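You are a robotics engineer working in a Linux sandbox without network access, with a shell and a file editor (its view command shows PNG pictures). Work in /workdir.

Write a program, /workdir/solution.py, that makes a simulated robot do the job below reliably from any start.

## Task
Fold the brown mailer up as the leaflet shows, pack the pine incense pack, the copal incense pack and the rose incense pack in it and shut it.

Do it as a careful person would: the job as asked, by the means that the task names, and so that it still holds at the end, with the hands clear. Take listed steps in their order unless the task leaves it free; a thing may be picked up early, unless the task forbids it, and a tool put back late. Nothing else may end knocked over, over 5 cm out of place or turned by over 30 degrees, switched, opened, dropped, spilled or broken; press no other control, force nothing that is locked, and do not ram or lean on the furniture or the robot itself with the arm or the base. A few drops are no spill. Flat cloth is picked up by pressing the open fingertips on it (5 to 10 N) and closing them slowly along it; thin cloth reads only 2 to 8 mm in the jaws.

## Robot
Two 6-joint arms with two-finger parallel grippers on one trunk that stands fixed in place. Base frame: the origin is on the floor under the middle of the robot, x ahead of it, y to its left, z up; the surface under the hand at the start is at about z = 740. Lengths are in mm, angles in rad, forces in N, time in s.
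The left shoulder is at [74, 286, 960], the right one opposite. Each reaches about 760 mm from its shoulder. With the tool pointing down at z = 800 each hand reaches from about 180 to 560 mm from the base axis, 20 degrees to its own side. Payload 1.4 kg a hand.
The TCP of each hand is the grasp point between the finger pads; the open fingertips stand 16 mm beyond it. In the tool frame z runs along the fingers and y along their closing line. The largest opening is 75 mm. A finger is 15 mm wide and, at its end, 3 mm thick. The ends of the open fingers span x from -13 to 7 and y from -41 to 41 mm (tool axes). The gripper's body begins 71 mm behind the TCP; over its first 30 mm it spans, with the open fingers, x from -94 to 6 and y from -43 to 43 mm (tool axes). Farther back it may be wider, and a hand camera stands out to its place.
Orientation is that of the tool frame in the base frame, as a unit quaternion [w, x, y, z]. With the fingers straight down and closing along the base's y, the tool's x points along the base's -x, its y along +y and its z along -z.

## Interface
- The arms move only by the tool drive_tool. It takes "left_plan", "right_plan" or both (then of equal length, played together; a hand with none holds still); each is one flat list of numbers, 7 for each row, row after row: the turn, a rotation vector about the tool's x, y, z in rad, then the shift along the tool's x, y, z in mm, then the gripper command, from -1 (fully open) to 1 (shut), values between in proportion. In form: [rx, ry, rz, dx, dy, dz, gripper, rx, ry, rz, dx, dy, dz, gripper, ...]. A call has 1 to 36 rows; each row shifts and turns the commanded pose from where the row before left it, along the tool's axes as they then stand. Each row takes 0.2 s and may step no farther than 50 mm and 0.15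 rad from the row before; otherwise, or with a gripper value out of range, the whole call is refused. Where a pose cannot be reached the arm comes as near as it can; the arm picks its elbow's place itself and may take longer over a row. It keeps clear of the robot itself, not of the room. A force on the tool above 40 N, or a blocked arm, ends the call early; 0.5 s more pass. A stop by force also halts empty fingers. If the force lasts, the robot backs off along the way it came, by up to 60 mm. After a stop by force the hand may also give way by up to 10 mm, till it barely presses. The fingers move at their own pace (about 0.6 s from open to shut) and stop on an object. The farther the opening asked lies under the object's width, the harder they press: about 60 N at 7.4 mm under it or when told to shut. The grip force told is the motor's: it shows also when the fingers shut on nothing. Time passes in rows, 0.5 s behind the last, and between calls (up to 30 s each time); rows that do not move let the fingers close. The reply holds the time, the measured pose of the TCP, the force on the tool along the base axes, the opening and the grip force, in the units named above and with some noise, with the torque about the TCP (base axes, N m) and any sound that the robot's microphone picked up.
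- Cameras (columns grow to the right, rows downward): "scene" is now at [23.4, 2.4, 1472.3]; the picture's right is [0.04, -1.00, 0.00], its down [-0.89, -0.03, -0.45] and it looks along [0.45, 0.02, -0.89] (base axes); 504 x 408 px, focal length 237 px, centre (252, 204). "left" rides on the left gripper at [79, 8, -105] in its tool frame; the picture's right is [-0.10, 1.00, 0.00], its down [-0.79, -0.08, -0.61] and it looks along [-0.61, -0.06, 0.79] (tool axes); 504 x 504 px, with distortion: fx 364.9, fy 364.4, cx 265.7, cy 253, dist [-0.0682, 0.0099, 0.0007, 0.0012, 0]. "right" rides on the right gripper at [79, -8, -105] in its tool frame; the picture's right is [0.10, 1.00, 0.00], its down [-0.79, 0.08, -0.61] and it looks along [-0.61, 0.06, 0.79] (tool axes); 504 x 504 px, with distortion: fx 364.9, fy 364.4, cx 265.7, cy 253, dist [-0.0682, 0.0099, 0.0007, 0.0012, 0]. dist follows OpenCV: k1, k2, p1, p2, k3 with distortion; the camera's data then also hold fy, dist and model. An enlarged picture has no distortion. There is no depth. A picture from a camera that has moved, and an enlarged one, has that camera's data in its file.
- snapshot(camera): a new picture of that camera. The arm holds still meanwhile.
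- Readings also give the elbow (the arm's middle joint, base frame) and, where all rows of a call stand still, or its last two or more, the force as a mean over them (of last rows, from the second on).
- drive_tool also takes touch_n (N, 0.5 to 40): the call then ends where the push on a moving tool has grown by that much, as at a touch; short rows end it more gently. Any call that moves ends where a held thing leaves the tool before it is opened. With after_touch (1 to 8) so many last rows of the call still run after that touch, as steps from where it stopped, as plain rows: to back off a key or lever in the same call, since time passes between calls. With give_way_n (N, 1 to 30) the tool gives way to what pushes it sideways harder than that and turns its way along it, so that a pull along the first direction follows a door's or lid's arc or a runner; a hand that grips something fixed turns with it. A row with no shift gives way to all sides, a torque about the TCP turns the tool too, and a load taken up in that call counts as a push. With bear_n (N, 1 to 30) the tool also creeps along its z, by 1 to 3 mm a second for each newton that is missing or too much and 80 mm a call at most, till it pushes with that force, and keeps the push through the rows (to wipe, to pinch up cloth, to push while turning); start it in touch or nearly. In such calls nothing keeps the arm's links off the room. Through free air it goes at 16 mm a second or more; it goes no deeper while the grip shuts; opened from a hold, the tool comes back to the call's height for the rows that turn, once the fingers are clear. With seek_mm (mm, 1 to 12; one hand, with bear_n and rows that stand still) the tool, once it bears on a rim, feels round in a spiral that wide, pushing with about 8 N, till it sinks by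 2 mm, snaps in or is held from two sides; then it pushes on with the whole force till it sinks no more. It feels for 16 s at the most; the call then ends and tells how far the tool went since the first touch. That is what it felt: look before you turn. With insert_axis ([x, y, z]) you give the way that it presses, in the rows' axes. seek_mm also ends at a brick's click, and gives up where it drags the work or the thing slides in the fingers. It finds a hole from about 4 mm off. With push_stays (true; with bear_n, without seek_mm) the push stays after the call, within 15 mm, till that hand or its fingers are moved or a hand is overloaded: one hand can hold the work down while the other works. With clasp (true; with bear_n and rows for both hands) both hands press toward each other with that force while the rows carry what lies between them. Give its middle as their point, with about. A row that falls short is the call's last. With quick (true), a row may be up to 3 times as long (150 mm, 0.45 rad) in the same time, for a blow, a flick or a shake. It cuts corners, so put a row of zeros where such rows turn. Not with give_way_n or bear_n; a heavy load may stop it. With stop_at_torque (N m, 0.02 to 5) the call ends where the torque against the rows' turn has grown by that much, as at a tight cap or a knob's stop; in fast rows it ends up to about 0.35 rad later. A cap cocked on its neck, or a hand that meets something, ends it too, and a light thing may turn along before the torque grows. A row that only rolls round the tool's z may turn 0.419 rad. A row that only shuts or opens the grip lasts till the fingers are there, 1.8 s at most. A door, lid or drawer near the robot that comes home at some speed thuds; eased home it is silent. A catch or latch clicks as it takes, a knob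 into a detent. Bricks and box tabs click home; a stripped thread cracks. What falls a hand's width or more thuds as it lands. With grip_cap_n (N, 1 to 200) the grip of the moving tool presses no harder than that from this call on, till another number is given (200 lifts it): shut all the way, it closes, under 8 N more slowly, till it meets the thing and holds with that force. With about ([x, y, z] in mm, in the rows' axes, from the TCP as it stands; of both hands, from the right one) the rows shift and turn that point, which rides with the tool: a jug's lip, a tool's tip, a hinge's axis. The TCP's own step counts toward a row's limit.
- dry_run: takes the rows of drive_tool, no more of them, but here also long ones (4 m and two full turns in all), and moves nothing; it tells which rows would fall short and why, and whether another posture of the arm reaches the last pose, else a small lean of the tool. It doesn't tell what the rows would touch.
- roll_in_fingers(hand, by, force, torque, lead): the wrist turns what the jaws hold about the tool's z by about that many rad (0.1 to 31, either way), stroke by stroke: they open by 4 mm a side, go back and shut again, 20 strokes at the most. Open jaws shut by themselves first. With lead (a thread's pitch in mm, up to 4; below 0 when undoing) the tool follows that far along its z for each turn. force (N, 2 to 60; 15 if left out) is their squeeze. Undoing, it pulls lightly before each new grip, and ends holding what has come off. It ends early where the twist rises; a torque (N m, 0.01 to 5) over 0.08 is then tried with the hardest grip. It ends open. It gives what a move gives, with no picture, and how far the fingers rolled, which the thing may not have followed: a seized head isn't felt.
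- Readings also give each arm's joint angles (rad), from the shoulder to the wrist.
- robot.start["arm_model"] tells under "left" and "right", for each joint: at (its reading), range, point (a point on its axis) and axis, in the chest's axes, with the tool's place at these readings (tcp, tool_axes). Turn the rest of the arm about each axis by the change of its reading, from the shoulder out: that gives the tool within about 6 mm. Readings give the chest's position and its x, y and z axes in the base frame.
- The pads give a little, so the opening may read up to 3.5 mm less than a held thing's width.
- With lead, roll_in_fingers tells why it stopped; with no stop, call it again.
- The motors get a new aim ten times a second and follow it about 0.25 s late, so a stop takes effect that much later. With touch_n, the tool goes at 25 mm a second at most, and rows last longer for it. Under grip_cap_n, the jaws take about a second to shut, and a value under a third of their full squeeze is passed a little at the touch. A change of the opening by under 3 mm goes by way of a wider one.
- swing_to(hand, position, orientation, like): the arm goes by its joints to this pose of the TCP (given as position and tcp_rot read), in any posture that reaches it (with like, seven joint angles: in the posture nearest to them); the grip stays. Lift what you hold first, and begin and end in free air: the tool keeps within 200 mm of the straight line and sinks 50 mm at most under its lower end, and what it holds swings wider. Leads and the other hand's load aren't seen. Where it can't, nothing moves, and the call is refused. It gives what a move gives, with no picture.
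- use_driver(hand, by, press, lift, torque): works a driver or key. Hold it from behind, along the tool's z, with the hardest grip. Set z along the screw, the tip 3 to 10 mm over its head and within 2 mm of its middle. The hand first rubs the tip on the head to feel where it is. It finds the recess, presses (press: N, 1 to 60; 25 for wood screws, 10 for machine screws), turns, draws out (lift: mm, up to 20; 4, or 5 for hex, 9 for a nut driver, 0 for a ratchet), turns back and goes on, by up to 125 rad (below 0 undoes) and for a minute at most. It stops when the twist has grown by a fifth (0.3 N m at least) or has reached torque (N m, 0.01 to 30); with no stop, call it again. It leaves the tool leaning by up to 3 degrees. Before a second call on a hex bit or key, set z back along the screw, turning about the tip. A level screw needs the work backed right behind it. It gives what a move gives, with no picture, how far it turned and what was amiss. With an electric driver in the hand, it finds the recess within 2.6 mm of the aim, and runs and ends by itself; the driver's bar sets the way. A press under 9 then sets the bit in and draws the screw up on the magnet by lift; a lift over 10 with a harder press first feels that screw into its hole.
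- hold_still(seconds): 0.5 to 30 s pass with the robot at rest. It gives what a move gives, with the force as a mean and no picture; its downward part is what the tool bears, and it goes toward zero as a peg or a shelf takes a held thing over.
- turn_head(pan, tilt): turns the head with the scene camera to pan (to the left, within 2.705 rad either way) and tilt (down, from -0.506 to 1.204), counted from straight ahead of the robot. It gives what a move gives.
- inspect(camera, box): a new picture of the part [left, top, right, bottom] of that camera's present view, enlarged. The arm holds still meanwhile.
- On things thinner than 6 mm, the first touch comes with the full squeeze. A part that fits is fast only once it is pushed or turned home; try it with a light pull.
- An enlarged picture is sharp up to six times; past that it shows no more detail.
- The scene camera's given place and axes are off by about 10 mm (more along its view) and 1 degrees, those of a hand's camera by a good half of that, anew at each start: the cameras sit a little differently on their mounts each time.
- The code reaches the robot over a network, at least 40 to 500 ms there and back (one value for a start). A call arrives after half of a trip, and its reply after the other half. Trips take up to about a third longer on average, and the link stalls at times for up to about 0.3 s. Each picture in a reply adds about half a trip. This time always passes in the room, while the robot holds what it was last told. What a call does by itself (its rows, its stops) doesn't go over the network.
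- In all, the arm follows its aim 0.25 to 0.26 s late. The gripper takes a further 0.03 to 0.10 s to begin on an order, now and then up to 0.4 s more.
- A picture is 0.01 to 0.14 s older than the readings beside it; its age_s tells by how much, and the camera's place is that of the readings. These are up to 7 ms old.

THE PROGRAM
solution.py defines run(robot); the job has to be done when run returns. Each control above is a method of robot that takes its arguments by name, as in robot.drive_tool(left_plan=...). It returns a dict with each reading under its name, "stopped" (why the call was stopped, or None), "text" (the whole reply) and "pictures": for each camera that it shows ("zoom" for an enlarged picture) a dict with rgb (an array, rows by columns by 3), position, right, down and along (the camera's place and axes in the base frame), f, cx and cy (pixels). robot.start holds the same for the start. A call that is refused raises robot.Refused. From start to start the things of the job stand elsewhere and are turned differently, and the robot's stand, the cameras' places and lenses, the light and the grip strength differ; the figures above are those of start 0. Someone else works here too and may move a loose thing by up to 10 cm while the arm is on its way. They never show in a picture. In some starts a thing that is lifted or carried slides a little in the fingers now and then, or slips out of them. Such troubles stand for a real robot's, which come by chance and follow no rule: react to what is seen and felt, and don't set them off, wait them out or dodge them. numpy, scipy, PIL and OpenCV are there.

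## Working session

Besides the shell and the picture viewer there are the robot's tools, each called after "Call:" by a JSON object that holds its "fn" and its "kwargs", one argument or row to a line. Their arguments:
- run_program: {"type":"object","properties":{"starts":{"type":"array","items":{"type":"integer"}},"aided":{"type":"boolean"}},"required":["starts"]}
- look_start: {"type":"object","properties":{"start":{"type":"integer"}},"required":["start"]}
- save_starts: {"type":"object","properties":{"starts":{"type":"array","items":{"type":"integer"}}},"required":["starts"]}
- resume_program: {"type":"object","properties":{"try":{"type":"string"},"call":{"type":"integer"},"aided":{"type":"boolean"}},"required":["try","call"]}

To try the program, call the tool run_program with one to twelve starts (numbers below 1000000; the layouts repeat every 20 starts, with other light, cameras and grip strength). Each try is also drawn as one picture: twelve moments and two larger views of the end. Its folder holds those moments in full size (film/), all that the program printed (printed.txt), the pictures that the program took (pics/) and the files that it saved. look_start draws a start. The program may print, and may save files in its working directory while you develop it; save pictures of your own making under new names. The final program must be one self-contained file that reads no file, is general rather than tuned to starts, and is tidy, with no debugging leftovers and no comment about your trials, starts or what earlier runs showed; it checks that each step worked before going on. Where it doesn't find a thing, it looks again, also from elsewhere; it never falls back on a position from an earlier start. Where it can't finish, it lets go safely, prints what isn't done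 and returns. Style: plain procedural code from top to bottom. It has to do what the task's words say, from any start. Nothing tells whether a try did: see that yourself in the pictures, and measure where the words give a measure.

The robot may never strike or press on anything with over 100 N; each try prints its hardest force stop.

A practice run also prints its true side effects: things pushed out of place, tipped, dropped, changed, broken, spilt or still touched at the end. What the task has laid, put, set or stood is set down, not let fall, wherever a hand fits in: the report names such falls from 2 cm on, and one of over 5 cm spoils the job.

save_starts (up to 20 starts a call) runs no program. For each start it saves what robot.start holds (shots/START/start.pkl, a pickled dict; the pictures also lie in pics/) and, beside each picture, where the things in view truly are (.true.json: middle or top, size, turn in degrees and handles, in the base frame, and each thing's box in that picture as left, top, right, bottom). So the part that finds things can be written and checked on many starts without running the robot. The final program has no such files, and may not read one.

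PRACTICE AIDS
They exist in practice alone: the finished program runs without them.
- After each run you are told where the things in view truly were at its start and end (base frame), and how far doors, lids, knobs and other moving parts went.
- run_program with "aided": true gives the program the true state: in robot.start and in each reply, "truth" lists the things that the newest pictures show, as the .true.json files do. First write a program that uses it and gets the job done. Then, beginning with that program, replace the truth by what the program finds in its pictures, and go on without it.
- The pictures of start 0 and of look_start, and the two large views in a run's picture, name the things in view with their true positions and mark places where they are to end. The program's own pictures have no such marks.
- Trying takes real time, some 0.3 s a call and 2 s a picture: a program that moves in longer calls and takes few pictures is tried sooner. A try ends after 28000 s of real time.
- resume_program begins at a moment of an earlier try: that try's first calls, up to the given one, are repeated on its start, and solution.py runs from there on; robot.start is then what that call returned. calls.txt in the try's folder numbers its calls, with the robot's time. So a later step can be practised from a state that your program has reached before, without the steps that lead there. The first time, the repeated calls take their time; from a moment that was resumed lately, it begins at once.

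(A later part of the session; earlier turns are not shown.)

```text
truly, parts that move: brown mailer front wall turns from 90 (shut) to 0 (open) degrees: -0 at the start, -0 to 109.1 on the way, 82.4 at the end; brown mailer left front ear turns from 90 (shut) to 0 (open) degrees: -0 at the start, -0 to 107.4 on the way, 89.3 at the end; brown mailer left outer wall turns from 90 (shut) to 0 (open) degrees: -0 at the start, -0.1 to 90.1 on the way, 89.6 at the end; brown mailer left wall top turns from 90 (shut) to 0 (open) degrees: -0 at the start, -2.5 to 89.7 on the way, 80.9 at the end; brown mailer left inner wall turns from 90 (shut) to 0 (open) degrees: -0 at the start, -0 to 146.5 on the way, 98.5 at the end; brown mailer right inner wall turns from 90 (shut) to 0 (open) degrees: -0 at the start, -0 to 147.6 on the way, 97.8 at the end; brown mailer right wall top turns from 90 (shut) to 0 (open) degrees: -0 at the start, -2 to 89.7 on the way, 81.6 at the end; brown mailer left back ear turns from 90 (shut) to 0 (open) degrees: 0 at the start, 0 to 118.3 on the way, 89.4 at the end
Stopped: the tuck flap didn't go in behind the front wall
Not done: shutting the lid

start 127: the program ran to its end; ended at 299 s after 146 calls; force stops 1, the hardest at 40 N; side effects: none; picture: runs/075_start127/film.png
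truly, at the start (base frame, mm): brown mailer middle [365.0, 4.0, 741.0], turned -93.0 degrees; pine incense pack middle [397.0, 336.0, 748.0], turned -79.0 degrees; brown mailer inside top [369.0, 4.0, 743.0], turned -93.0 degrees; copal incense pack middle [611.0, -210.0, 748.0], turned -64.0 degrees; rose incense pack middle [531.0, -310.0, 748.0], turned 91.0 degrees; brown mailer right inner wall middle [354.0, -222.0, 742.0], turned to -0.0 degrees (shut 90.0, open 0.0); brown mailer right wall top middle [356.0, -184.0, 742.0], turned to -0.0 degrees (shut 90.0, open 0.0); brown mailer left front ear middle [290.0, 138.0, 741.0], turned to -0.0 degrees (shut 90.0, open 0.0); brown mailer right outer wall middle [358.0, -145.0, 741.0], turned to -0.0 degrees (shut 90.0, open 0.0); brown mailer left outer wall middle [372.0, 153.0, 741.0], turned to -0.0 degrees (shut 90.0, open 0.0); brown mailer front wall middle [282.0, 8.0, 741.0], turned to 0.0 degrees (shut 90.0, open 0.0); brown mailer right front ear middle [277.0, -123.0, 742.0], turned to -0.0 degrees (shut 90.0, open 0.0); brown mailer left wall top middle [374.0, 192.0, 741.0], turned to -0.0 degrees (shut 90.0, open 0.0); brown mailer left back ear middle [452.0, 131.0, 741.0], turned to 0.0 degrees (shut 90.0, open 0.0); brown mailer right back ear middle [440.0, -131.0, 741.0], turned to 0.0 degrees (shut 90.0, open 0.0); brown mailer left inner wall middle [375.0, 229.0, 741.0], turned to -0.0 degrees (shut 90.0, open 0.0)
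truly, at the end (base frame, mm): brown mailer middle [348.0, 55.0, 742.0], turned -35.0 degrees; pine incense pack middle [289.0, 407.0, 748.0], turned -75.0 degrees; brown mailer inside top [351.0, 58.0, 743.0], turned -35.0 degrees; copal incense pack middle [611.0, -210.0, 748.0], turned -64.0 degrees; rose incense pack middle [531.0, -310.0, 748.0], turned 91.0 degrees; mould wall middle [346.0, -455.0, 763.0], turned -90.0 degrees; mould wall middle [315.0, -455.0, 763.0], turned -90.0 degrees; mould wall middle [377.0, -455.0, 763.0], turned -90.0 degrees; mould wall middle [408.0, -455.0, 763.0], turned -90.0 degrees; rammer middle [446.0, -455.0, 771.0], turned -90.0 degrees; parts rack middle [420.0, -455.0, 749.0], turned -90.0 degrees; rammer middle [486.0, -455.0, 771.0], turned -90.0 degrees; rammer middle [526.0, -455.0, 771.0], turned -90.0 degrees; brown mailer left lid wing middle [339.0, 262.0, 742.0], turned to 0.1 degrees (shut 90.0, open 0.0); brown mailer right front ear middle [407.0, -87.0, 742.0], turned to 1.3 degrees (shut 90.0, open 0.0); brown mailer left back ear middle [289.0, 197.0, 742.0], turned to 0.1 degrees (shut 90.0, open 0.0)
truly, parts that move: brown mailer right inner wall turns from 90 (shut) to 0 (open) degrees: -0 at the start, -0.1 to -0 on the way, -0.1 at the end; brown mailer right wall top turns from 90 (shut) to 0 (open) degrees: -0 at the start, -0.1 to 0.2 on the way, 0 at the end; brown mailer left front ear turns from 90 (shut) to 0 (open) degrees: -0 at the start, -0 to 1 on the way, 0.9 at the end; brown mailer right outer wall turns from 90 (shut) to 0 (open) degrees: -0 at the start, -0 to 0.1 on the way, 0 at the end; brown mailer left outer wall turns from 90 (shut) to 0 (open) degrees: -0 at the start,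 -0 to 0.2 on the way, 0 at the end; brown mailer front wall turns from 90 (shut) to 0 (open) degrees: 0 at the start, -0.5 to 0.1 on the way, -0.3 at the end; brown mailer right front ear turns from 90 (shut) to 0 (open) degrees: -0 at the start, -0 to 1.4 on the way, 1.3 at the end; brown mailer left wall top turns from 90 (shut) to 0 (open) degrees: -0 at the start, -0 to -0 on the way, 0 at the end
Stopped: raising the back wall didn't succeed
Not done: folding the walls, squaring the tray, packing the incense, shutting the lid

start 128: the program ran to its end; ended at 930 s after 482 calls; force stops 2, the hardest at 40 N; side effects: none; picture: runs/075_start128/film.png
truly, at the start (base frame, mm): brown mailer middle [307.0, 23.0, 741.0], turned -80.0 degrees; pine incense pack middle [469.0, 274.0, 748.0], turned -106.0 degrees; brown mailer inside top [311.0, 23.0, 743.0], turned -80.0 degrees; copal incense pack middle [509.0, -173.0, 748.0], turned -78.0 degrees; rose incense pack middle [535.0, -290.0, 748.0], turned 65.0 degrees; mould wall middle [315.0, -455.0, 763.0], turned -90.0 degrees; mould wall middle [346.0, -455.0, 763.0], turned -90.0 degrees; mould wall middle [377.0, -455.0, 763.0], turned -90.0 degrees; mould wall middle [408.0, -455.0, 763.0], turned -90.0 degrees; brown mailer front wall middle [225.0, 8.0, 741.0], turned to -0.0 degrees (shut 90.0, open 0.0); brown mailer left front ear middle [203.0, 137.0, 741.0], turned to -0.0 degrees (shut 90.0, open 0.0); brown mailer left outer wall middle [280.0, 169.0, 741.0], turned to -0.0 degrees (shut 90.0, open 0.0); brown mailer back wall middle [388.0, 37.0, 741.0], turned to -0.0 degrees (shut 90.0, open 0.0); parts rack middle [420.0, -455.0, 749.0], turned -90.0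 degrees; brown mailer left wall top middle [273.0, 208.0, 741.0], turned to -0.0 degrees (shut 90.0, open 0.0); brown mailer left back ear middle [364.0, 166.0, 741.0], turned to 0.0 degrees (shut 90.0, open 0.0)
truly, at the end (base frame, mm): brown mailer middle [407.0, -75.0, 741.0], turned -110.0 degrees; pine incense pack middle [408.0, -75.0, 751.0], turned 162.0 degrees; copal incense pack middle [395.0, -76.0, 767.0], turned -20.0 degrees; rose incense pack middle [397.0, -80.0, 783.0], turned 159.0 degrees; mould wall middle [315.0, -455.0, 763.0], turned -90.0 degrees; mould wall middle [346.0, -455.0, 763.0], turned -90.0 degrees; mould wall middle [377.0, -455.0, 763.0], turned -90.0 degrees; brown mailer right lid wing middle [399.0, -178.0, 851.0], turned to 96.7 degrees (shut 90.0, open 0.0); mould wall middle [408.0, -455.0, 763.0], turned -90.0 degrees; brown mailer right wall top middle [369.0, -179.0, 813.0], turned to 81.1 degrees (shut 90.0, open 0.0); rammer middle [446.0, -455.0, 771.0], turned -90.0 degrees; parts rack middle [420.0, -455.0, 749.0], turned -90.0 degrees; brown mailer right outer wall middle [368.0, -182.0, 777.0], turned to 89.6 degrees (shut 90.0, open 0.0); brown mailer right back ear middle [400.0, -190.0, 779.0], turned to 89.3 degrees (shut 90.0, open 0.0); brown mailer right inner wall middle [370.0, -175.0, 779.0], turned to 98.2 degrees (shut 90.0, open 0.0); brown mailer right front ear middle [340.0, -168.0, 778.0], turned to 89.3 degrees (shut 90.0, open 0.0)
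truly, parts that move: brown mailer front wall turns from 90 (shut) to 0 (open) degrees: -0 at the start, -0 to 109.6 on the way, 82.8 at the end; brown mailer left front ear turns from 90 (shut) to 0 (open) degrees: -0 at the start, -0 to 112.6 on the way, 89.3 at the end; brown mailer left outer wall turns from 90 (shut) to 0 (open) degrees: -0 at the start, -0.2 to 90.1 on the way, 89.6 at the end; brown mailer back wall turns from 90 (shut) to 0 (open) degrees: -0 at the start, -0.5 to 105.7 on the way, 79.6 at the end; brown mailer left wall top turns from 90 (shut) to 0 (open) degrees: -0 at the start, -2.1 to 89.5 on the way, 81.5 at the end; brown mailer left back ear turns from 90 (shut) to 0 (open) degrees: 0 at the start, 0 to 118.5 on the way, 89.3 at the end; brown mailer left inner wall turns from 90 (shut) to 0 (open) degrees: -0 at the start, -0 to 146.2 on the way, 97.9 at the end; brown mailer right inner wall turns from 90 (shut) to 0 (open) degrees: -0 at the start, -0 to 147.8 on the way, 98.2 at the end
Stopped: the mailer isn't seen in the shape that it should have
Not done: shutting the lid

start 131: the program ran to its end; ended at 1129 s after 612 calls; force stops 3, the hardest at 41 N; side effects: none; picture: runs/075_start131/film.png
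truly, at the start (base frame, mm): brown mailer middle [309.0, 12.0, 741.0], turned -75.0 degrees; pine incense pack middle [444.0, 290.0, 748.0], turned -70.0 degrees; brown mailer inside top [312.0, 13.0, 743.0], turned -75.0 degrees; copal incense pack middle [556.0, -206.0, 748.0], turned -87.0 degrees; rose incense pack middle [500.0, -268.0, 748.0], turned -91.0 degrees; brown mailer left back ear middle [352.0, 160.0, 741.0], turned to 0.0 degrees (shut 90.0, open 0.0); brown mailer back wall middle [389.0, 34.0, 741.0], turned to -0.0 degrees (shut 90.0, open 0.0); brown mailer left outer wall middle [269.0, 156.0, 741.0], turned to -0.0 degrees (shut 90.0, open 0.0); brown mailer left wall top middle [259.0, 193.0, 741.0], turned to -0.0 degrees (shut 90.0, open 0.0); brown mailer left front ear middle [195.0, 117.0, 741.0], turned to -0.0 degrees (shut 90.0, open 0.0); brown mailer front wall middle [229.0, -10.0, 741.0], turned to -0.0 degrees (shut 90.0, open 0.0); mould wall middle [315.0, -455.0, 763.0], turned -90.0 degrees; brown mailer left lid wing middle [432.0, 179.0, 741.0], turned to 0.0 degrees (shut 90.0, open 0.0); brown mailer lid middle [467.0, 56.0, 741.0], turned to -0.0 degrees (shut 90.0, open 0.0); mould wall middle [346.0, -455.0, 763.0], turned -90.0 degrees; brown mailer left inner wall middle [249.0, 230.0, 741.0], turned to -0.0 degrees (shut 90.0, open 0.0)
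truly, at the end (base frame, mm): brown mailer middle [453.0, -197.0, 741.0], turned -93.0 degrees; pine incense pack middle [480.0, -186.0, 751.0], turned 177.0 degrees; brown mailer inside top [457.0, -198.0, 743.0], turned -93.0 degrees; copal incense pack middle [483.0, -193.0, 767.0], turned -3.0 degrees; rose incense pack middle [486.0, -197.0, 783.0], turned -3.0 degrees; mould wall middle [315.0, -455.0, 763.0], turned -90.0 degrees; mould wall middle [346.0, -455.0, 763.0], turned -90.0 degrees; mould wall middle [377.0, -455.0, 763.0], turned -90.0 degrees; mould wall middle [408.0, -455.0, 763.0], turned -90.0 degrees; brown mailer right wall top middle [447.0, -308.0, 813.0], turned to 81.9 degrees (shut 90.0, open 0.0); rammer middle [446.0, -455.0, 771.0], turned -90.0 degrees; parts rack middle [420.0, -455.0, 749.0], turned -90.0 degrees; brown mailer right front ear middle [416.0, -306.0, 778.0], turned to 89.3 degrees (shut 90.0, open 0.0); brown mailer right lid wing middle [457.0, -300.0, 819.0], turned to 89.2 degrees (shut 90.0, open 0.0); brown mailer right outer wall middle [447.0, -311.0, 777.0], turned to 89.5 degrees (shut 90.0, open 0.0); brown mailer right inner wall middle [448.0, -304.0, 779.0], turned to 97.5 degrees (shut 90.0, open 0.0)
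truly, parts that move: brown mailer left back ear turns from 90 (shut) to 0 (open) degrees: 0 at the start, 0 to 114.6 on the way, 89.3 at the end; brown mailer back wall turns from 90 (shut) to 0 (open) degrees: -0 at the start, -0.9 to 105.7 on the way, 79.4 at the end; brown mailer left outer wall turns from 90 (shut) to 0 (open) degrees: -0 at the start, -0.1 to 90.3 on the way, 89.5 at the end; brown mailer left wall top turns from 90 (shut) to 0 (open) degrees: -0 at the start, -1.9 to 90.4 on the way, 81.5 at the end; brown mailer left front ear turns from 90 (shut) to 0 (open) degrees: -0 at the start, -0.2 to 112.9 on the way, 89.3 at the end; brown mailer front wall turns from 90 (shut) to 0 (open) degrees: -0 at the start, -0 to 109.1 on the way, 81.9 at the end; brown mailer left lid wing turns from 90 (shut) to 0 (open) degrees: 0 at the start, 0 to 172 on the way, 99.1 at the end; brown mailer lid turns from 90 (shut) to 0 (open) degrees: -0 at the start, -3.8 to 106 on the way, 61.7 at the end
Stopped: the lid doesn't stay shut
Not done: shutting the lid

start 132: the program ran to its end; ended at 892 s after 524 calls; force stops 0; side effects: none; picture: runs/075_start132/film.png
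truly, at the start (base frame, mm): brown mailer middle [238.0, -99.0, 741.0], turned -86.0 degrees; pine incense pack middle [351.0, 266.0, 748.0], turned -86.0 degrees; brown mailer inside top [242.0, -99.0, 743.0], turned -86.0 degrees; copal incense pack middle [463.0, -283.0, 748.0], turned -71.0 degrees; rose incense pack middle [450.0, -368.0, 748.0], turned -91.0 degrees; brown mailer left back ear middle [309.0, 38.0, 741.0], turned to 0.0 degrees (shut 90.0, open 0.0); brown mailer left outer wall middle [227.0, 50.0, 741.0], turned to -0.0 degrees (shut 90.0, open 0.0); brown mailer left wall top middle [224.0, 88.0, 741.0], turned to -0.0 degrees (shut 90.0, open 0.0); brown mailer back wall middle [321.0, -93.0, 741.0], turned to -0.0 degrees (shut 90.0, open 0.0); brown mailer left inner wall middle [221.0, 126.0, 741.0], turned to -0.0 degrees (shut 90.0, open 0.0); brown mailer left lid wing middle [391.0, 41.0, 741.0], turned to 0.0 degrees (shut 90.0, open 0.0); brown mailer lid middle [402.0, -86.0, 741.0], turned to -0.0 degrees (shut 90.0, open 0.0); brown mailer front wall middle [155.0, -105.0, 741.0], turned to -0.0 degrees (shut 90.0, open 0.0); brown mailer right wall top middle [252.0, -286.0, 741.0], turned to -0.0 degrees (shut 90.0, open 0.0); brown mailer right inner wall middle [255.0, -324.0, 741.0], turned to -0.0 degrees (shut 90.0, open 0.0); brown mailer right outer wall middle [249.0, -247.0, 741.0], turned to -0.0 degrees (shut 90.0, open 0.0)
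truly, at the end (base frame, mm): brown mailer middle [423.0, -84.0, 741.0], turned -98.0 degrees; pine incense pack middle [428.0, -84.0, 751.0], turned 172.0 degrees; copal incense pack middle [423.0, -87.0, 767.0], turned -9.0 degrees; rose incense pack middle [420.0, -86.0, 783.0], turned -8.0 degrees; brown mailer right wall top middle [407.0, -193.0, 813.0], turned to 79.6 degrees (shut 90.0, open 0.0); brown mailer right lid wing middle [412.0, -183.0, 821.0], turned to 95.2 degrees (shut 90.0, open 0.0); brown mailer right front ear middle [375.0, -188.0, 778.0], turned to 89.3 degrees (shut 90.0, open 0.0); brown mailer right outer wall middle [407.0, -197.0, 777.0], turned to 89.6 degrees (shut 90.0, open 0.0); brown mailer right inner wall middle [408.0, -190.0, 779.0], turned to 99.8 degrees (shut 90.0, open 0.0); mould wall middle [327.0, -555.0, 763.0], turned -90.0 degrees; mould wall middle [358.0, -555.0, 763.0], turned -90.0 degrees; mould wall middle [296.0, -555.0, 763.0], turned -90.0 degrees; rammer middle [396.0, -555.0, 771.0], turned -90.0 degrees; mould wall middle [265.0, -555.0, 763.0], turned -90.0 degrees; parts rack middle [370.0, -555.0, 749.0], turned -90.0 degrees; rammer middle [436.0, -555.0, 771.0], turned -90.0 degrees
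truly, parts that move: brown mailer left back ear turns from 90 (shut) to 0 (open) degrees: 0 at the start, -0.3 to 120.9 on the way, 89.4 at the end; brown mailer left outer wall turns from 90 (shut) to 0 (open) degrees: -0 at the start, -0.2 to 90.2 on the way, 89.6 at the end; brown mailer left wall top turns from 90 (shut) to 0 (open) degrees: -0 at the start, -1.8 to 91.9 on the way, 81.4 at the end; brown mailer back wall turns from 90 (shut) to 0 (open) degrees: -0 at the start, -0.5 to 106.3 on the way, 84.4 at the end; brown mailer left inner wall turns from 90 (shut) to 0 (open) degrees: -0 at the start, -0 to 148.6 on the way, 97.9 at the end; brown mailer left lid wing turns from 90 (shut) to 0 (open) degrees: 0 at the start, 0 to 172 on the way, 95.8 at the end; brown mailer lid turns from 90 (shut) to 0 (open) degrees: -0 at the start, -3.7 to 96.2 on the way, 55.6 at the end; brown mailer front wall turns from 90 (shut) to 0 (open) degrees: -0 at the start, -0 to 110.4 on the way, 80.3 at the end
Stopped: the tuck flap didn't go in behind the front wall
Not done: shutting the lid

start 133: the program ran to its end; ended at 1188 s after 581 calls; force stops 0; side effects: none; picture: runs/075_start133/film.png
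truly, at the start (base frame, mm): brown mailer middle [332.0, -113.0, 741.0], turned -110.0 degrees; pine incense pack middle [321.0, 211.0, 748.0], turned -79.0 degrees; brown mailer inside top [336.0, -114.0, 743.0], turned -110.0 degrees; copal incense pack middle [483.0, -364.0, 748.0], turned -94.0 degrees; rose incense pack middle [507.0, -431.0, 748.0], turned 93.0 degrees; brown mailer left front ear middle [302.0, 38.0, 741.0], turned to -0.0 degrees (shut 90.0, open 0.0); brown mailer front wall middle [255.0, -84.0, 741.0], turned to -0.0 degrees (shut 90.0, open 0.0); brown mailer left outer wall middle [384.0, 27.0, 741.0], turned to -0.0 degrees (shut 90.0, open 0.0); brown mailer right inner wall middle [254.0, -325.0, 741.0], turned to -0.0 degrees (shut 90.0, open 0.0); brown mailer right back ear middle [363.0, -264.0, 741.0], turned to 0.0 degrees (shut 90.0, open 0.0); brown mailer left wall top middle [398.0, 63.0, 741.0], turned to -0.0 degrees (shut 90.0, open 0.0); brown mailer right lid wing middle [441.0, -290.0, 741.0], turned to 0.0 degrees (shut 90.0, open 0.0); brown mailer right wall top middle [267.0, -289.0, 741.0], turned to -0.0 degrees (shut 90.0, open 0.0); brown mailer right outer wall middle [280.0, -253.0, 741.0], turned to -0.0 degrees (shut 90.0, open 0.0); brown mailer left inner wall middle [411.0, 99.0, 741.0], turned to -0.0 degrees (shut 90.0, open 0.0); mould wall middle [346.0, -605.0, 763.0], turned -90.0 degrees
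truly, at the end (base frame, mm): brown mailer middle [449.0, -22.0, 741.0], turned -117.0 degrees; pine incense pack middle [440.0, -32.0, 751.0], turned 159.0 degrees; brown mailer inside top [453.0, -24.0, 743.0], turned -117.0 degrees; copal incense pack middle [434.0, -22.0, 767.0], turned -23.0 degrees; rose incense pack middle [443.0, -27.0, 783.0], turned 157.0 degrees; brown mailer right lid wing middle [472.0, -149.0, 847.0], turned to 88.8 degrees (shut 90.0, open 0.0); brown mailer right wall top middle [400.0, -121.0, 813.0], turned to 79.2 degrees (shut 90.0, open 0.0); blue t-shirt middle [489.0, 490.0, 742.0], its own corners (two of the hem, then the upper outer ends) [[229.0, 672.0, 742.0], [229.0, 308.0, 743.0], [616.0, 215.0, 743.0], [616.0, 765.0, 743.0]], the middle of its top edge [713.0, 490.0, 742.0], 100% lying open; brown mailer right back ear middle [446.0, -144.0, 781.0], turned to 89.1 degrees (shut 90.0, open 0.0); brown mailer right outer wall middle [398.0, -124.0, 777.0], turned to 89.5 degrees (shut 90.0, open 0.0); brown mailer right inner wall middle [401.0, -117.0, 779.0], turned to 100.2 degrees (shut 90.0, open 0.0); brown mailer right front ear middle [369.0, -105.0, 779.0], turned to 89.3 degrees (shut 90.0, open 0.0); mould wall middle [315.0, -605.0, 763.0], turned -90.0 degrees; mould wall middle [346.0, -605.0, 763.0], turned -90.0 degrees; mould wall middle [377.0, -605.0, 763.0], turned -90.0 degrees; mould wall middle [408.0, -605.0, 763.0], turned -90.0 degrees
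truly, parts that move: brown mailer left front ear turns from 90 (shut) to 0 (open) degrees: -0 at the start, -1.1 to 118 on the way, 89.3 at the end; brown mailer front wall turns from 90 (shut) to 0 (open) degrees: -0 at the start, -0 to 106.8 on the way, 77.6 at the end; brown mailer left outer wall turns from 90 (shut) to 0 (open) degrees: -0 at the start, -0.2 to 90.1 on the way, 89.5 at the end; brown mailer right inner wall turns from 90 (shut) to 0 (open) degrees: -0 at the start, -0 to 149.2 on the way, 100.2 at the end; brown mailer right back ear turns from 90 (shut) to 0 (open) degrees: 0 at the start, -0.6 to 119.8 on the way, 89.1 at the end; brown mailer left wall top turns from 90 (shut) to 0 (open) degrees: -0 at the start, -3.8 to 89.8 on the way, 79.2 at the end; brown mailer right lid wing turns from 90 (shut) to 0 (open) degrees: 0 at the start, 0 to 172 on the way, 88.8 at the end; brown mailer right wall top turns from 90 (shut) to 0 (open) degrees: -0 at the start, -2.5 to 90.2 on the way, 79.2 at the end
Stopped: the lid doesn't stay shut
Not done: shutting the lid

start 134: the program ran to its end; ended at 1004 s after 554 calls; force stops 1, the hardest at 40 N; side effects: none; picture: runs/075_start134/film.png
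truly, at the start (base frame, mm): brown mailer middle [305.0, 37.0, 741.0], turned -86.0 degrees; pine incense pack middle [346.0, 356.0, 748.0], turned -111.0 degrees; brown mailer inside top [309.0, 37.0, 743.0], turned -86.0 degrees; copal incense pack middle [481.0, -186.0, 748.0], turned -91.0 degrees; rose incense pack middle [399.0, -271.0, 748.0], turned -93.0 degrees; brown mailer left outer wall middle [294.0, 186.0, 741.0], turned to -0.0 degrees (shut 90.0, open 0.0); brown mailer left back ear middle [377.0, 174.0, 741.0], turned to 0.0 degrees (shut 90.0, open 0.0); brown mailer left front ear middle [215.0, 162.0, 741.0], turned to -0.0 degrees (shut 90.0, open 0.0); brown mailer back wall middle [388.0, 43.0, 741.0], turned to -0.0 degrees (shut 90.0, open 0.0); brown mailer front wall middle [223.0, 31.0, 741.0], turned to -0.0 degrees (shut 90.0, open 0.0); brown mailer left wall top middle [292.0, 224.0, 741.0], turned to -0.0 degrees (shut 90.0, open 0.0); brown mailer left inner wall middle [289.0, 262.0, 741.0], turned to -0.0 degrees (shut 90.0, open 0.0); brown mailer right wall top middle [319.0, -150.0, 741.0], turned to -0.0 degrees (shut 90.0, open 0.0); brown mailer left lid wing middle [459.0, 177.0, 741.0], turned to 0.0 degrees (shut 90.0, open 0.0); brown mailer right inner wall middle [322.0, -188.0, 741.0], turned to -0.0 degrees (shut 90.0, open 0.0); brown mailer right outer wall middle [316.0, -111.0, 741.0], turned to -0.0 degrees (shut 90.0, open 0.0)
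truly, at the end (base frame, mm): brown mailer middle [373.0, 3.0, 741.0], turned -95.0 degrees; pine incense pack middle [380.0, 3.0, 751.0], turned 176.0 degrees; brown mailer inside top [377.0, 3.0, 743.0], turned -95.0 degrees; copal incense pack middle [375.0, 2.0, 767.0], turned -6.0 degrees; rose incense pack middle [374.0, -2.0, 783.0], turned -4.0 degrees; mould wall middle [327.0, -455.0, 763.0], turned -90.0 degrees; mould wall middle [358.0, -455.0, 763.0], turned -90.0 degrees; mould wall middle [296.0, -455.0, 763.0], turned -90.0 degrees; rammer middle [396.0, -455.0, 771.0], turned -90.0 degrees; mould wall middle [265.0, -455.0, 763.0], turned -90.0 degrees; parts rack middle [370.0, -455.0, 749.0], turned -90.0 degrees; rammer middle [436.0, -455.0, 771.0], turned -90.0 degrees; rammer middle [476.0, -455.0, 771.0], turned -90.0 degrees; brown mailer right lid wing middle [409.0, -105.0, 860.0], turned to 82.9 degrees (shut 90.0, open 0.0); brown mailer right wall top middle [364.0, -107.0, 813.0], turned to 80.3 degrees (shut 90.0, open 0.0); brown mailer left wall top middle [382.0, 113.0, 813.0], turned to 80.8 degrees (shut 90.0, open 0.0)
truly, parts that move: brown mailer left outer wall turns from 90 (shut) to 0 (open) degrees: -0 at the start, -0.2 to 90.1 on the way, 89.6 at the end; brown mailer left back ear turns from 90 (shut) to 0 (open) degrees: 0 at the start, 0 to 113.2 on the way, 89.3 at the end; brown mailer left front ear turns from 90 (shut) to 0 (open) degrees: -0 at the start, -0 to 106.1 on the way, 89.3 at the end; brown mailer back wall turns from 90 (shut) to 0 (open) degrees: -0 at the start, -0.5 to 107.4 on the way, 79.3 at the end; brown mailer front wall turns from 90 (shut) to 0 (open) degrees: -0 at the start, -0 to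 108.2 on the way, 83 at the end; brown mailer left wall top turns from 90 (shut) to 0 (open) degrees: -0 at the start, -3.3 to 91.4 on the way, 80.8 at the end; brown mailer left inner wall turns from 90 (shut) to 0 (open) degrees: -0 at the start, -0 to 147.6 on the way, 98.5 at the end; brown mailer right wall top turns from 90 (shut) to 0 (open) degrees: -0 at the start, -2.4 to 88.6 on the way, 80.3 at the end
Stopped: folding the left wing didn't succeed
Not done: shutting the lid

start 135: the program ran to its end; ended at 937 s after 484 calls; force stops 1, the hardest at 40 N; side effects: none; picture: runs/075_start135/film.png
truly, at the start (base frame, mm): brown mailer middle [265.0, -24.0, 741.0], turned -95.0 degrees; pine incense pack middle [282.0, 323.0, 748.0], turned -89.0 degrees; brown mailer inside top [269.0, -24.0, 743.0], turned -95.0 degrees; copal incense pack middle [509.0, -244.0, 748.0], turned -74.0 degrees; rose incense pack middle [450.0, -318.0, 748.0], turned -91.0 degrees; brown mailer left outer wall middle [278.0, 125.0, 741.0], turned to -0.0 degrees (shut 90.0, open 0.0); brown mailer left front ear middle [195.0, 114.0, 741.0], turned to -0.0 degrees (shut 90.0, open 0.0); brown mailer left back ear middle [357.0, 100.0, 741.0], turned to 0.0 degrees (shut 90.0, open 0.0); brown mailer left wall top middle [281.0, 164.0, 741.0], turned to -0.0 degrees (shut 90.0, open 0.0); brown mailer front wall middle [183.0, -17.0, 741.0], turned to -0.0 degrees (shut 90.0, open 0.0); brown mailer back wall middle [348.0, -30.0, 741.0], turned to -0.0 degrees (shut 90.0, open 0.0); brown mailer left inner wall middle [284.0, 201.0, 741.0], turned to -0.0 degrees (shut 90.0, open 0.0); brown mailer left lid wing middle [438.0,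 90.0, 741.0], turned to 0.0 degrees (shut 90.0, open 0.0); brown mailer right inner wall middle [246.0, -249.0, 741.0], turned to -0.0 degrees (shut 90.0, open 0.0); brown mailer right wall top middle [250.0, -211.0, 741.0], turned to -0.0 degrees (shut 90.0, open 0.0); brown mailer right back ear middle [335.0, -161.0, 741.0], turned to 0.0 degrees (shut 90.0, open 0.0)
truly, at the end (base frame, mm): brown mailer middle [370.0, 6.0, 741.0], turned -97.0 degrees; pine incense pack middle [380.0, 15.0, 751.0], turned 167.0 degrees; brown mailer inside top [374.0, 5.0, 743.0], turned -97.0 degrees; copal incense pack middle [371.0, 1.0, 767.0], turned -4.0 degrees; rose incense pack middle [371.0, -1.0, 783.0], turned -7.0 degrees; mould wall middle [327.0, -505.0, 763.0], turned -90.0 degrees; mould wall middle [296.0, -505.0, 763.0], turned -90.0 degrees; mould wall middle [358.0, -505.0, 763.0], turned -90.0 degrees; mould wall middle [265.0, -505.0, 763.0], turned -90.0 degrees; rammer middle [396.0, -505.0, 771.0], turned -90.0 degrees; parts rack middle [370.0, -505.0, 749.0], turned -90.0 degrees; rammer middle [436.0, -505.0, 771.0], turned -90.0 degrees; brown mailer right lid wing middle [402.0, -103.0, 860.0], turned to 84.7 degrees (shut 90.0, open 0.0); brown mailer left wall top middle [383.0, 115.0, 813.0], turned to 82.1 degrees (shut 90.0, open 0.0); brown mailer right wall top middle [357.0, -104.0, 813.0], turned to 82.1 degrees (shut 90.0, open 0.0); brown mailer left lid wing middle [426.0, 105.0, 860.0], turned to 82.6 degrees (shut 90.0, open 0.0)
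truly, parts that move: brown mailer left outer wall turns from 90 (shut) to 0 (open) degrees: -0 at the start, -0.1 to 90.1 on the way, 89.6 at the end; brown mailer left front ear turns from 90 (shut) to 0 (open) degrees: -0 at the start, -1.2 to 115.6 on the way, 89.3 at the end; brown mailer left back ear turns from 90 (shut) to 0 (open) degrees: 0 at the start, -0.2 to 116.4 on the way, 89.3 at the end; brown mailer left wall top turns from 90 (shut) to 0 (open) degrees: -0 at the start, -2.1 to 89.6 on the way, 82.1 at the end; brown mailer front wall turns from 90 (shut) to 0 (open) degrees: -0 at the start, -0 to 110 on the way, 83.3 at the end; brown mailer back wall turns from 90 (shut) to 0 (open) degrees: -0 at the start, -0.3 to 105.8 on the way, 79.7 at the end; brown mailer left inner wall turns from 90 (shut) to 0 (open) degrees: -0 at the start, -0 to 146.3 on the way, 97.3 at the end; brown mailer left lid wing turns from 90 (shut) to 0 (open) degrees: 0 at the start, 0 to 172 on the way, 82.6 at the end
Stopped: folding the left wing didn't succeed
Not done: shutting the lid

start 136: the program ran to its end; ended at 849 s after 496 calls; force stops 2, the hardest at 40 N; side effects: none; picture: runs/075_start136/film.png
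truly, at the start (base frame, mm): brown mailer middle [318.0, -62.0, 741.0], turned -79.0 degrees; pine incense pack middle [409.0, 241.0, 748.0], turned -53.0 degrees; brown mailer inside top [322.0, -62.0, 743.0], turned -79.0 degrees; copal incense pack middle [547.0, -207.0, 748.0], turned -81.0 degrees; rose incense pack middle [613.0, -298.0, 748.0], turned 102.0 degrees; brown mailer left outer wall middle [289.0, 84.0, 741.0], turned to -0.0 degrees (shut 90.0, open 0.0); brown mailer left wall top middle [281.0, 122.0, 741.0], turned to -0.0 degrees (shut 90.0, open 0.0); brown mailer right wall top middle [355.0, -247.0, 741.0], turned to -0.0 degrees (shut 90.0, open 0.0); brown mailer right outer wall middle [347.0, -209.0, 741.0], turned to -0.0 degrees (shut 90.0, open 0.0); brown mailer right front ear middle [264.0, -207.0, 741.0], turned to -0.0 degrees (shut 90.0, open 0.0); brown mailer left back ear middle [372.0, 82.0, 741.0], turned to 0.0 degrees (shut 90.0, open 0.0); brown mailer right inner wall middle [362.0, -284.0, 741.0], turned to -0.0 degrees (shut 90.0, open 0.0); brown mailer left inner wall middle [274.0, 159.0, 741.0], turned to -0.0 degrees (shut 90.0, open 0.0); brown mailer left front ear middle [213.0, 50.0, 741.0], turned to -0.0 degrees (shut 90.0, open 0.0); brown mailer right back ear middle [424.0, -175.0, 741.0], turned to 0.0 degrees (shut 90.0, open 0.0); brown mailer left lid wing middle [453.0, 95.0, 741.0], turned to 0.0 degrees (shut 90.0, open 0.0)
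truly, at the end (base frame, mm): brown mailer middle [370.0, -4.0, 741.0], turned -95.0 degrees; pine incense pack middle [379.0, -5.0, 751.0], turned 175.0 degrees; brown mailer inside top [374.0, -4.0, 743.0], turned -95.0 degrees; copal incense pack middle [371.0, -3.0, 767.0], turned -5.0 degrees; rose incense pack middle [373.0, -3.0, 783.0], turned 174.0 degrees; mould wall middle [315.0, -455.0, 763.0], turned -90.0 degrees; mould wall middle [346.0, -455.0, 763.0], turned -90.0 degrees; mould wall middle [377.0, -455.0, 763.0], turned -90.0 degrees; mould wall middle [408.0, -455.0, 763.0], turned -90.0 degrees; parts rack middle [420.0, -455.0, 749.0], turned -90.0 degrees; rammer middle [446.0, -455.0, 771.0], turned -90.0 degrees; rammer middle [486.0, -455.0, 771.0], turned -90.0 degrees; brown mailer left wall top middle [380.0, 106.0, 813.0], turned to 80.2 degrees (shut 90.0, open 0.0); brown mailer right wall top middle [360.0, -114.0, 813.0], turned to 80.7 degrees (shut 90.0, open 0.0); brown mailer left lid wing middle [425.0, 97.0, 860.0], turned to 81.8 degrees (shut 90.0, open 0.0); brown mailer right lid wing middle [406.0, -108.0, 860.0], turned to 94.2 degrees (shut 90.0, open 0.0)
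truly, parts that move: brown mailer left outer wall turns from 90 (shut) to 0 (open) degrees: -0 at the start, -0.2 to 90.2 on the way, 89.6 at the end; brown mailer left wall top turns from 90 (shut) to 0 (open) degrees: -0 at the start, -2.1 to 85.5 on the way, 80.2 at the end; brown mailer right wall top turns from 90 (shut) to 0 (open) degrees: -0 at the start, -3.3 to 90.1 on the way, 80.7 at the end; brown mailer right outer wall turns from 90 (shut) to 0 (open) degrees: -0 at the start, -0.3 to 90.2 on the way, 89.6 at the end; brown mailer right front ear turns from 90 (shut) to 0 (open) degrees: -0 at the start, -0 to 113 on the way, 89.3 at the end; brown mailer left back ear turns from 90 (shut) to 0 (open) degrees: 0 at the start, -0.7 to 123.4 on the way, 89.3 at the end; brown mailer right inner wall turns from 90 (shut) to 0 (open) degrees: -0 at the start, -0 to 147.1 on the way, 98.6 at the end; brown mailer left inner wall turns from 90 (shut) to 0 (open) degrees: -0 at the start, -0.2 to 145.4 on the way, 99.2 at the end
Stopped: folding the left wing didn't succeed
Not done: shutting the lid

start 137: the program ran to its end; ended at 1028 s after 556 calls; force stops 4, the hardest at 40 N; side effects: none; picture: runs/075_start137/film.png
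truly, at the start (base frame, mm): brown mailer middle [315.0, -191.0, 741.0], turned -76.0 degrees; pine incense pack middle [414.0, 185.0, 748.0], turned -110.0 degrees; brown mailer inside top [318.0, -190.0, 743.0], turned -76.0 degrees; copal incense pack middle [526.0, -356.0, 748.0], turned -90.0 degrees; rose incense pack middle [563.0, -463.0, 748.0], turned 71.0 degrees; brown mailer left inner wall middle [260.0, 28.0, 741.0], turned to -0.0 degrees (shut 90.0, open 0.0); brown mailer left wall top middle [269.0, -9.0, 741.0], turned to -0.0 degrees (shut 90.0, open 0.0); brown mailer left outer wall middle [278.0, -46.0, 741.0], turned to -0.0 degrees (shut 90.0, open 0.0); brown mailer left back ear middle [362.0, -44.0, 741.0], turned to 0.0 degrees (shut 90.0, open 0.0); brown mailer left front ear middle [204.0, -84.0, 741.0], turned to -0.0 degrees (shut 90.0, open 0.0); brown mailer left lid wing middle [442.0, -27.0, 741.0], turned to 0.0 degrees (shut 90.0, open 0.0); brown mailer right wall top middle [360.0, -373.0, 741.0], turned to -0.0 degrees (shut 90.0, open 0.0); brown mailer right outer wall middle [351.0, -335.0, 741.0], turned to -0.0 degrees (shut 90.0, open 0.0); brown mailer right front ear middle [267.0, -337.0, 741.0], turned to -0.0 degrees (shut 90.0, open 0.0); brown mailer right inner wall middle [369.0, -410.0, 741.0], turned to -0.0 degrees (shut 90.0, open 0.0); brown mailer back wall middle [395.0, -171.0, 741.0], turned to -0.0 degrees (shut 90.0, open 0.0)
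truly, at the end (base frame, mm): brown mailer middle [457.0, -157.0, 741.0], turned -103.0 degrees; pine incense pack middle [463.0, -159.0, 751.0], turned 168.0 degrees; brown mailer inside top [461.0, -158.0, 743.0], turned -103.0 degrees; copal incense pack middle [458.0, -154.0, 767.0], turned -14.0 degrees; rose incense pack middle [472.0, -144.0, 783.0], turned 161.0 degrees; brown mailer right wall top middle [433.0, -265.0, 813.0], turned to 79.1 degrees (shut 90.0, open 0.0); brown mailer right lid wing middle [434.0, -255.0, 828.0], turned to 93.3 degrees (shut 90.0, open 0.0); brown mailer right front ear middle [400.0, -257.0, 779.0], turned to 89.3 degrees (shut 90.0, open 0.0); brown mailer right outer wall middle [432.0, -268.0, 777.0], turned to 89.7 degrees (shut 90.0, open 0.0); brown mailer right inner wall middle [434.0, -261.0, 779.0], turned to 100.2 degrees (shut 90.0, open 0.0); brown mailer tuck flap middle [413.0, -147.0, 870.0], turned to 65.0 degrees (shut 90.0, open 0.0); mould wall middle [346.0, -605.0, 763.0], turned -90.0 degrees; mould wall middle [315.0, -605.0, 763.0], turned -90.0 degrees; mould wall middle [377.0, -605.0, 763.0], turned -90.0 degrees; mould wall middle [408.0, -605.0, 763.0], turned -90.0 degrees; brown mailer lid middle [473.0, -161.0, 846.0], turned to 43.3 degrees (shut 90.0, open 0.0)
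truly, parts that move: brown mailer left inner wall turns from 90 (shut) to 0 (open) degrees: -0 at the start, -0.1 to 145.7 on the way, 100 at the end; brown mailer left wall top turns from 90 (shut) to 0 (open) degrees: -0 at the start, -3.5 to 83.8 on the way, 79.3 at the end; brown mailer left outer wall turns from 90 (shut) to 0 (open) degrees: -0 at the start, -0.2 to 90.1 on the way, 89.7 at the end; brown mailer left back ear turns from 90 (shut) to 0 (open) degrees: 0 at the start, -0.3 to 118.9 on the way, 89.4 at the end; brown mailer left front ear turns from 90 (shut) to 0 (open) degrees: -0 at the start, -0 to 114.6 on the way, 89.3 at the end; brown mailer left lid wing turns from 90 (shut) to 0 (open) degrees: 0 at the start, 0 to 172 on the way, 88.7 at the end; brown mailer right wall top turns from 90 (shut) to 0 (open) degrees: -0 at the start, -3.3 to 84.1 on the way, 79.1 at the end; brown mailer right outer wall turns from 90 (shut) to 0 (open) degrees: -0 at the start, -0.2 to 90.1 on the way, 89.7 at the end
Stopped: the tuck flap didn't go in behind the front wall
Not done: shutting the lid
```

```bash
cd /workdir; for s in 122 132; do echo "--- $s"; sed -n '/== tops/,$p' runs/075_start$s/debug.txt | grep -v "^   true" | sed -E 's/ (L|R)(fe|be|i|o|t)=[0-9.]+//g' | cut -c1-150; done
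```

```text
--- 122
== tops 632s call 370
   top [ -14.1 -110.3   66.8] B=89.4 F=79.6 | 387 -1 741 yaw -92 tilt 0
   top [-11.8 111.8  70.3] B=89.3 F=79.7 | 387 -1 741 yaw -92 tilt 0
   locate [ 0.  -0.3  0.1] {'back': 90, 'lid': 0} missed 0.000
== folding the right wing 654s call 380
      live F=82.7 LID=0.7 Rw=127.5 | 387 -1 741 yaw -91 tilt 0
   wing [-5.6  5.9  6.6] 7.8 F=82.8 LID=5.4 Rw=172.0 | 387 -1 742 yaw -91 tilt 0
   locate [ 0.3 -0.7  0.3] {'right wing': 90, 'back': 86, 'lid': -1} missed 0.000
== folding the left wing 685s call 397
      live F=82.5 Lw=126.6 | 387 -1 741 yaw -91 tilt 0
   wing [-6.4 -6.5  6.7] 7.6 F=82.5 Lw=172.0 LID=5.4 | 387 -1 741 yaw -91 tilt 0
   locate [-0.3  0.3 -0.1] {'left wing': 81, 'back': 84, 'lid': -2} missed 0.000
== folding the left wing 716s call 414
      live F=82.4 Lw=126.0 | 387 -1 741 yaw -92 tilt 0
   wing [-6.1 -7.6  4.9] 7.6 F=82.5 Lw=172.0 LID=5.3 | 387 -1 742 yaw -92 tilt 0
   locate [-0.2  0.3 -0.2] {'left wing': 96, 'back': 85, 'lid': -2} missed 0.001
== folding the tuck flap 746s call 431
   tuck [-3.5 -2.4  3.5] 2.0 B=79.7 F=82.5 Lw=94.9 LID=7.2 Rw=88.8 TUCK=21.0 | 380 1 743 yaw -93 tilt 1
   tuck [-4.8 -2.7  2.7] 2.2 B=79.7 F=82.4 Lw=94.9 LID=12.4 Rw=88.8 TUCK=58.5 | 376 5 741 yaw -97 tilt 0
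   tuck [-1.   0.1 -4.8] 4.0 B=81.5 F=82.4 Lw=94.9 LID=18.3 Rw=88.8 TUCK=90.1 | 383 6 746 yaw -101 tilt 2
      live B=81.5 F=82.3 Lw=94.9 LID=5.5 TUCK=44.8 | 375 4 741 yaw -97 tilt 0
   locate [-12.    4.4  -5.8] {'tuck': 47, 'back': 86, 'lid': -1} missed 0.000
== lowering the lid 771s call 444
   cradle (8, 66) [ 0.3  2.7 -2.3] 66.0 B=80.3 F=82.3 Lw=94.9 LID=5.2 Rw=88.8 TUCK=44.8 | 375 4 741 yaw -97 tilt 0
   cradle (14, 82) [ 4.9 -0.4  8. ] 66.0 B=80.1 F=82.3 Lw=94.9 LID=8.7 Rw=88.8 TUCK=52.5 | 375 4 741 yaw -97 tilt 0
   cradle (17, 98) [13.  -1.3 12. ] 66.2 B=81.0 F=82.3 Lw=94.9 LID=13.2 Rw=93.2 TUCK=46.3 | 375 4 741 yaw -97 tilt 0
   cradle (20, 116) [22.7 -2.7 26.4] 48.8 B=81.4 F=82.2 Lw=94.9 LID=10.1 Rw=91.5 TUCK=45.1 | 371 5 741 yaw -96 tilt 0
   cradle (27, 119) [26.7 -2.8 31.6] 48.8 B=81.4 F=82.2 Lw=94.9 LID=10.7 Rw=91.6 TUCK=45.1 | 371 5 741 yaw -96 tilt 0
   cradle (36, 120) [26.9 -2.8 38.8] 49.0 B=81.4 Lw=94.9 LID=14.3 Rw=86.1 TUCK=45.1 | 371 5 741 yaw -96 tilt 0
   cradle (45, 120) [26.7 -3.  45.3] 49.2 B=81.4 F=82.1 Lw=94.9 LID=17.4 Rw=86.1 TUCK=45.1 | 371 5 741 yaw -96 tilt 0
   cradle (53, 119) [24.  -3.3 49.2] 49.2 B=81.3 F=82.1 Lw=94.9 LID=21.8 Rw=86.1 TUCK=45.1 | 371 5 742 yaw -96 tilt 0
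   cradle (60, 116) [-8.2 -1.1 10.2] 45.6 B=79.0 F=82.1 Lw=94.9 LID=84.7 Rw=88.9 TUCK=14.5 | 373 4 753 yaw -96 tilt 14
   lid 63 [-22.4   1.7  -9. ] B=79.0 F=82.1 LID=91.4 Rw=89.0 TUCK=-31.9 | 385 5 741 yaw -97 tilt 0
   lid 70 [-11.    2.7  -9.3] B=79.0 F=82.1 LID=94.8 Rw=89.1 TUCK=-4.8 | 387 6 741 yaw -97 tilt 0
   lid 84 [-7.6  2.3 -8.6] B=79.0 F=82.0 LID=101.9 Rw=89.2 TUCK=-9.3 | 387 6 741 yaw -97 tilt 0
   lid 90 [-6.5  2.  -9.9] B=79.0 F=82.0 LID=106.0 Rw=89.2 TUCK=-26.9 | 387 6 741 yaw -97 tilt 0
      live F=81.6 Lw=94.9 LID=69.0 Rw=89.2 TUCK=-4.6 | 387 6 741 yaw -97 tilt 0
   locate [11.   7.1  0. ] {'back': 78, 'lid': 88} missed 0.007
== front {'front': np.float64(81.0), 'lid': np.float64(70.0)} 800s call 464
   front [ -18.8 -129.5   71.3] [-8.7 86.1 69.8] Lw=94.9 Rw=89.2 | 421 -22 743 yaw -96 tilt 1
      live B=78.4 F=82.7 Lw=94.9 LID=60.1 TUCK=20.4 | 412 -50 741 yaw -92 tilt 0
   locate [ 26.  -60.1   5.4] {'back': 77, 'lid': 88} missed 0.043
   locate [ 26.2 -60.7   5.2] {'back': 78, 'lid': 88} missed 0.001
== front None 827s call 478
FAILED the tuck flap didn't go in behind the front wall ([('front None', 826.6)], ['shut_lid:2043'])
--- 132
== tops 662s call 399
   top [ -12.1 -109.6   69.5] B=89.8 F=79.7 | 380 -5 741 yaw -93 tilt 0
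   top [-14.4 112.3  70.6] B=89.7 F=79.7 | 380 -5 741 yaw -93 tilt 0
   locate [-0.1  0.  -0. ] {'back': 89, 'lid': 1} missed 0.000
== folding the right wing 684s call 409
      live F=82.5 Rw=130.4 | 381 -6 741 yaw -93 tilt 0
   wing [-9.7  7.3  2.7] 7.9 F=82.6 LID=4.0 Rw=172.0 | 381 -6 742 yaw -93 tilt 0
   locate [ 1.2 -1.1 -0.1] {'right wing': 77, 'back': 85, 'lid': 0} missed 0.001
== folding the right wing 715s call 426
      live F=82.7 Rw=127.1 | 381 -6 741 yaw -93 tilt 0
   wing [-8.   4.7  0.9] 7.9 F=82.8 LID=4.9 Rw=172.0 | 381 -6 741 yaw -93 tilt 0
   locate [ 0.2 -0.6 -0. ] {'right wing': 98, 'back': 86, 'lid': -1} missed 0.001
== folding the left wing 746s call 443
      live F=83.3 Lw=128.1 | 381 -5 741 yaw -93 tilt 0
   wing [-5.8 -6.8  4. ] 8.2 F=83.4 Lw=172.0 LID=5.3 | 381 -5 741 yaw -93 tilt 0
   locate [ 0.8  0.5 -0.5] {'left wing': 80, 'back': 85, 'lid': -2} missed 0.004
== folding the left wing 778s call 460
      live F=83.4 Lw=127.6 | 380 -5 741 yaw -94 tilt 0
   wing [-3.4 -6.8  2.2] 7.9 F=83.5 Lw=172.0 LID=5.9 | 380 -5 741 yaw -94 tilt 0
   locate [-1.3  0.8 -0.6] {'left wing': 96, 'back': 87, 'lid': -4} missed 0.000
== folding the tuck flap 808s call 477
   tuck [-0.1 -3.2  1.7] 2.1 B=82.2 F=83.4 Lw=96.1 LID=5.1 Rw=95.6 TUCK=21.3 | 374 -3 743 yaw -96 tilt 1
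   tuck [-1.  -3.7  1.1] 2.2 B=80.0 F=83.4 Lw=96.1 LID=13.2 Rw=95.6 TUCK=55.9 | 372 0 741 yaw -101 tilt 0
   tuck [13.3 -2.1 -4.9] 3.3 B=82.3 F=83.3 Lw=96.1 LID=31.1 Rw=95.6 TUCK=73.6 | 385 0 748 yaw -107 tilt 3
      live B=82.3 F=83.3 Lw=96.1 LID=12.6 TUCK=35.8 | 378 -2 741 yaw -101 tilt 0
   locate [-2.7  4.1 -7.1] {'tuck': 44, 'back': 91, 'lid': -3} missed 0.002
== lowering the lid 834s call 490
   cradle (8, 66) [ 7.6 -0.6  7.1] 65.7 B=82.3 F=83.2 Lw=96.1 LID=23.7 Rw=95.6 TUCK=45.8 | 378 -1 741 yaw -101 tilt 0
   cradle (14, 82) [ 4.2 -1.1 10. ] 65.7 B=83.0 F=83.2 Lw=96.1 LID=30.6 Rw=95.6 TUCK=55.6 | 378 -1 741 yaw -101 tilt 0
   cradle (17, 98) [-3.2 -1.3  8.5] 65.8 B=83.1 F=83.2 Lw=103.9 LID=35.1 Rw=95.6 TUCK=68.0 | 378 -1 741 yaw -101 tilt 0
   cradle (20, 116) [-11.5  -1.5   8.9] 48.2 B=83.1 F=83.2 Lw=104.7 LID=43.8 Rw=95.6 TUCK=69.6 | 383 -2 741 yaw -101 tilt 0
   cradle (27, 119) [-4.7 -4.9 -9.7] 47.9 B=83.1 F=83.2 Lw=99.3 LID=67.0 Rw=95.5 TUCK=52.2 | 403 -10 741 yaw -101 tilt 0
   cradle (36, 120) [ -4.   -5.7 -12.2] 47.9 B=83.1 F=83.1 Lw=96.1 LID=76.2 Rw=95.5 TUCK=45.3 | 403 -10 741 yaw -101 tilt 0
   cradle (45, 120) [ -1.1  -5.8 -14.8] 49.0 B=83.3 F=83.1 Lw=96.0 LID=83.4 Rw=95.5 TUCK=43.7 | 404 -10 741 yaw -101 tilt 0
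   cradle (53, 119) [ -1.  -5. -13.] 48.9 B=83.4 F=83.1 Lw=96.0 LID=86.7 Rw=95.5 TUCK=42.0 | 404 -10 741 yaw -101 tilt 0
   cradle (60, 116) [ 3.8 -5.  -9.8] 45.2 B=83.4 F=83.1 Lw=96.0 LID=86.7 Rw=95.5 TUCK=41.7 | 406 -11 741 yaw -102 tilt 0
   lid 63 [-2.1 -4.1 -9.3] B=84.1 F=83.1 Lw=96.0 LID=86.5 Rw=95.5 TUCK=37.0 | 402 -10 741 yaw -102 tilt 0
   lid 70 [ 0.7 -2.8 -6.6] B=84.6 F=83.0 Lw=96.0 LID=87.5 TUCK=36.2 | 399 -9 741 yaw -102 tilt 0
   lid 84 [ 4.5 -2.3 -0.9] B=84.7 F=82.1 Lw=96.0 LID=90.7 TUCK=21.4 | 399 -9 741 yaw -102 tilt 0
   lid 90 [ 5.2 -2.5 -3.6] B=84.7 F=80.7 Lw=96.0 LID=96.2 TUCK=-7.5 | 399 -9 741 yaw -102 tilt 0
      live F=80.6 Lw=96.0 LID=61.8 Rw=95.5 TUCK=13.0 | 399 -9 741 yaw -102 tilt 0
   locate [ 20.  -12.   -0.6] {'back': 84, 'lid': 88} missed 0.008
== front {'front': np.float64(80.0), 'lid': np.float64(73.0)} 865s call 510
   front [-31.6 -51.2  60.6] [-14.8  58.6  69.5] F=80.3 Lw=95.8 LID=71.9 Rw=95.2 TUCK=16.5 | 425 -79 742 yaw -100 tilt 1
      live B=84.4 F=80.3 Lw=95.8 LID=55.6 TUCK=16.5 | 423 -84 741 yaw -98 tilt 0
   locate [ 24.8 -70.9   3.1] {'back': 82, 'lid': 88} missed 0.048
   locate [ 26.9 -71.4   3.2] {'back': 86, 'lid': 88} missed 0.002
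== front None 891s call 524
FAILED the tuck flap didn't go in behind the front wall ([('front None', 890.8)], ['shut_lid:2043'])
```

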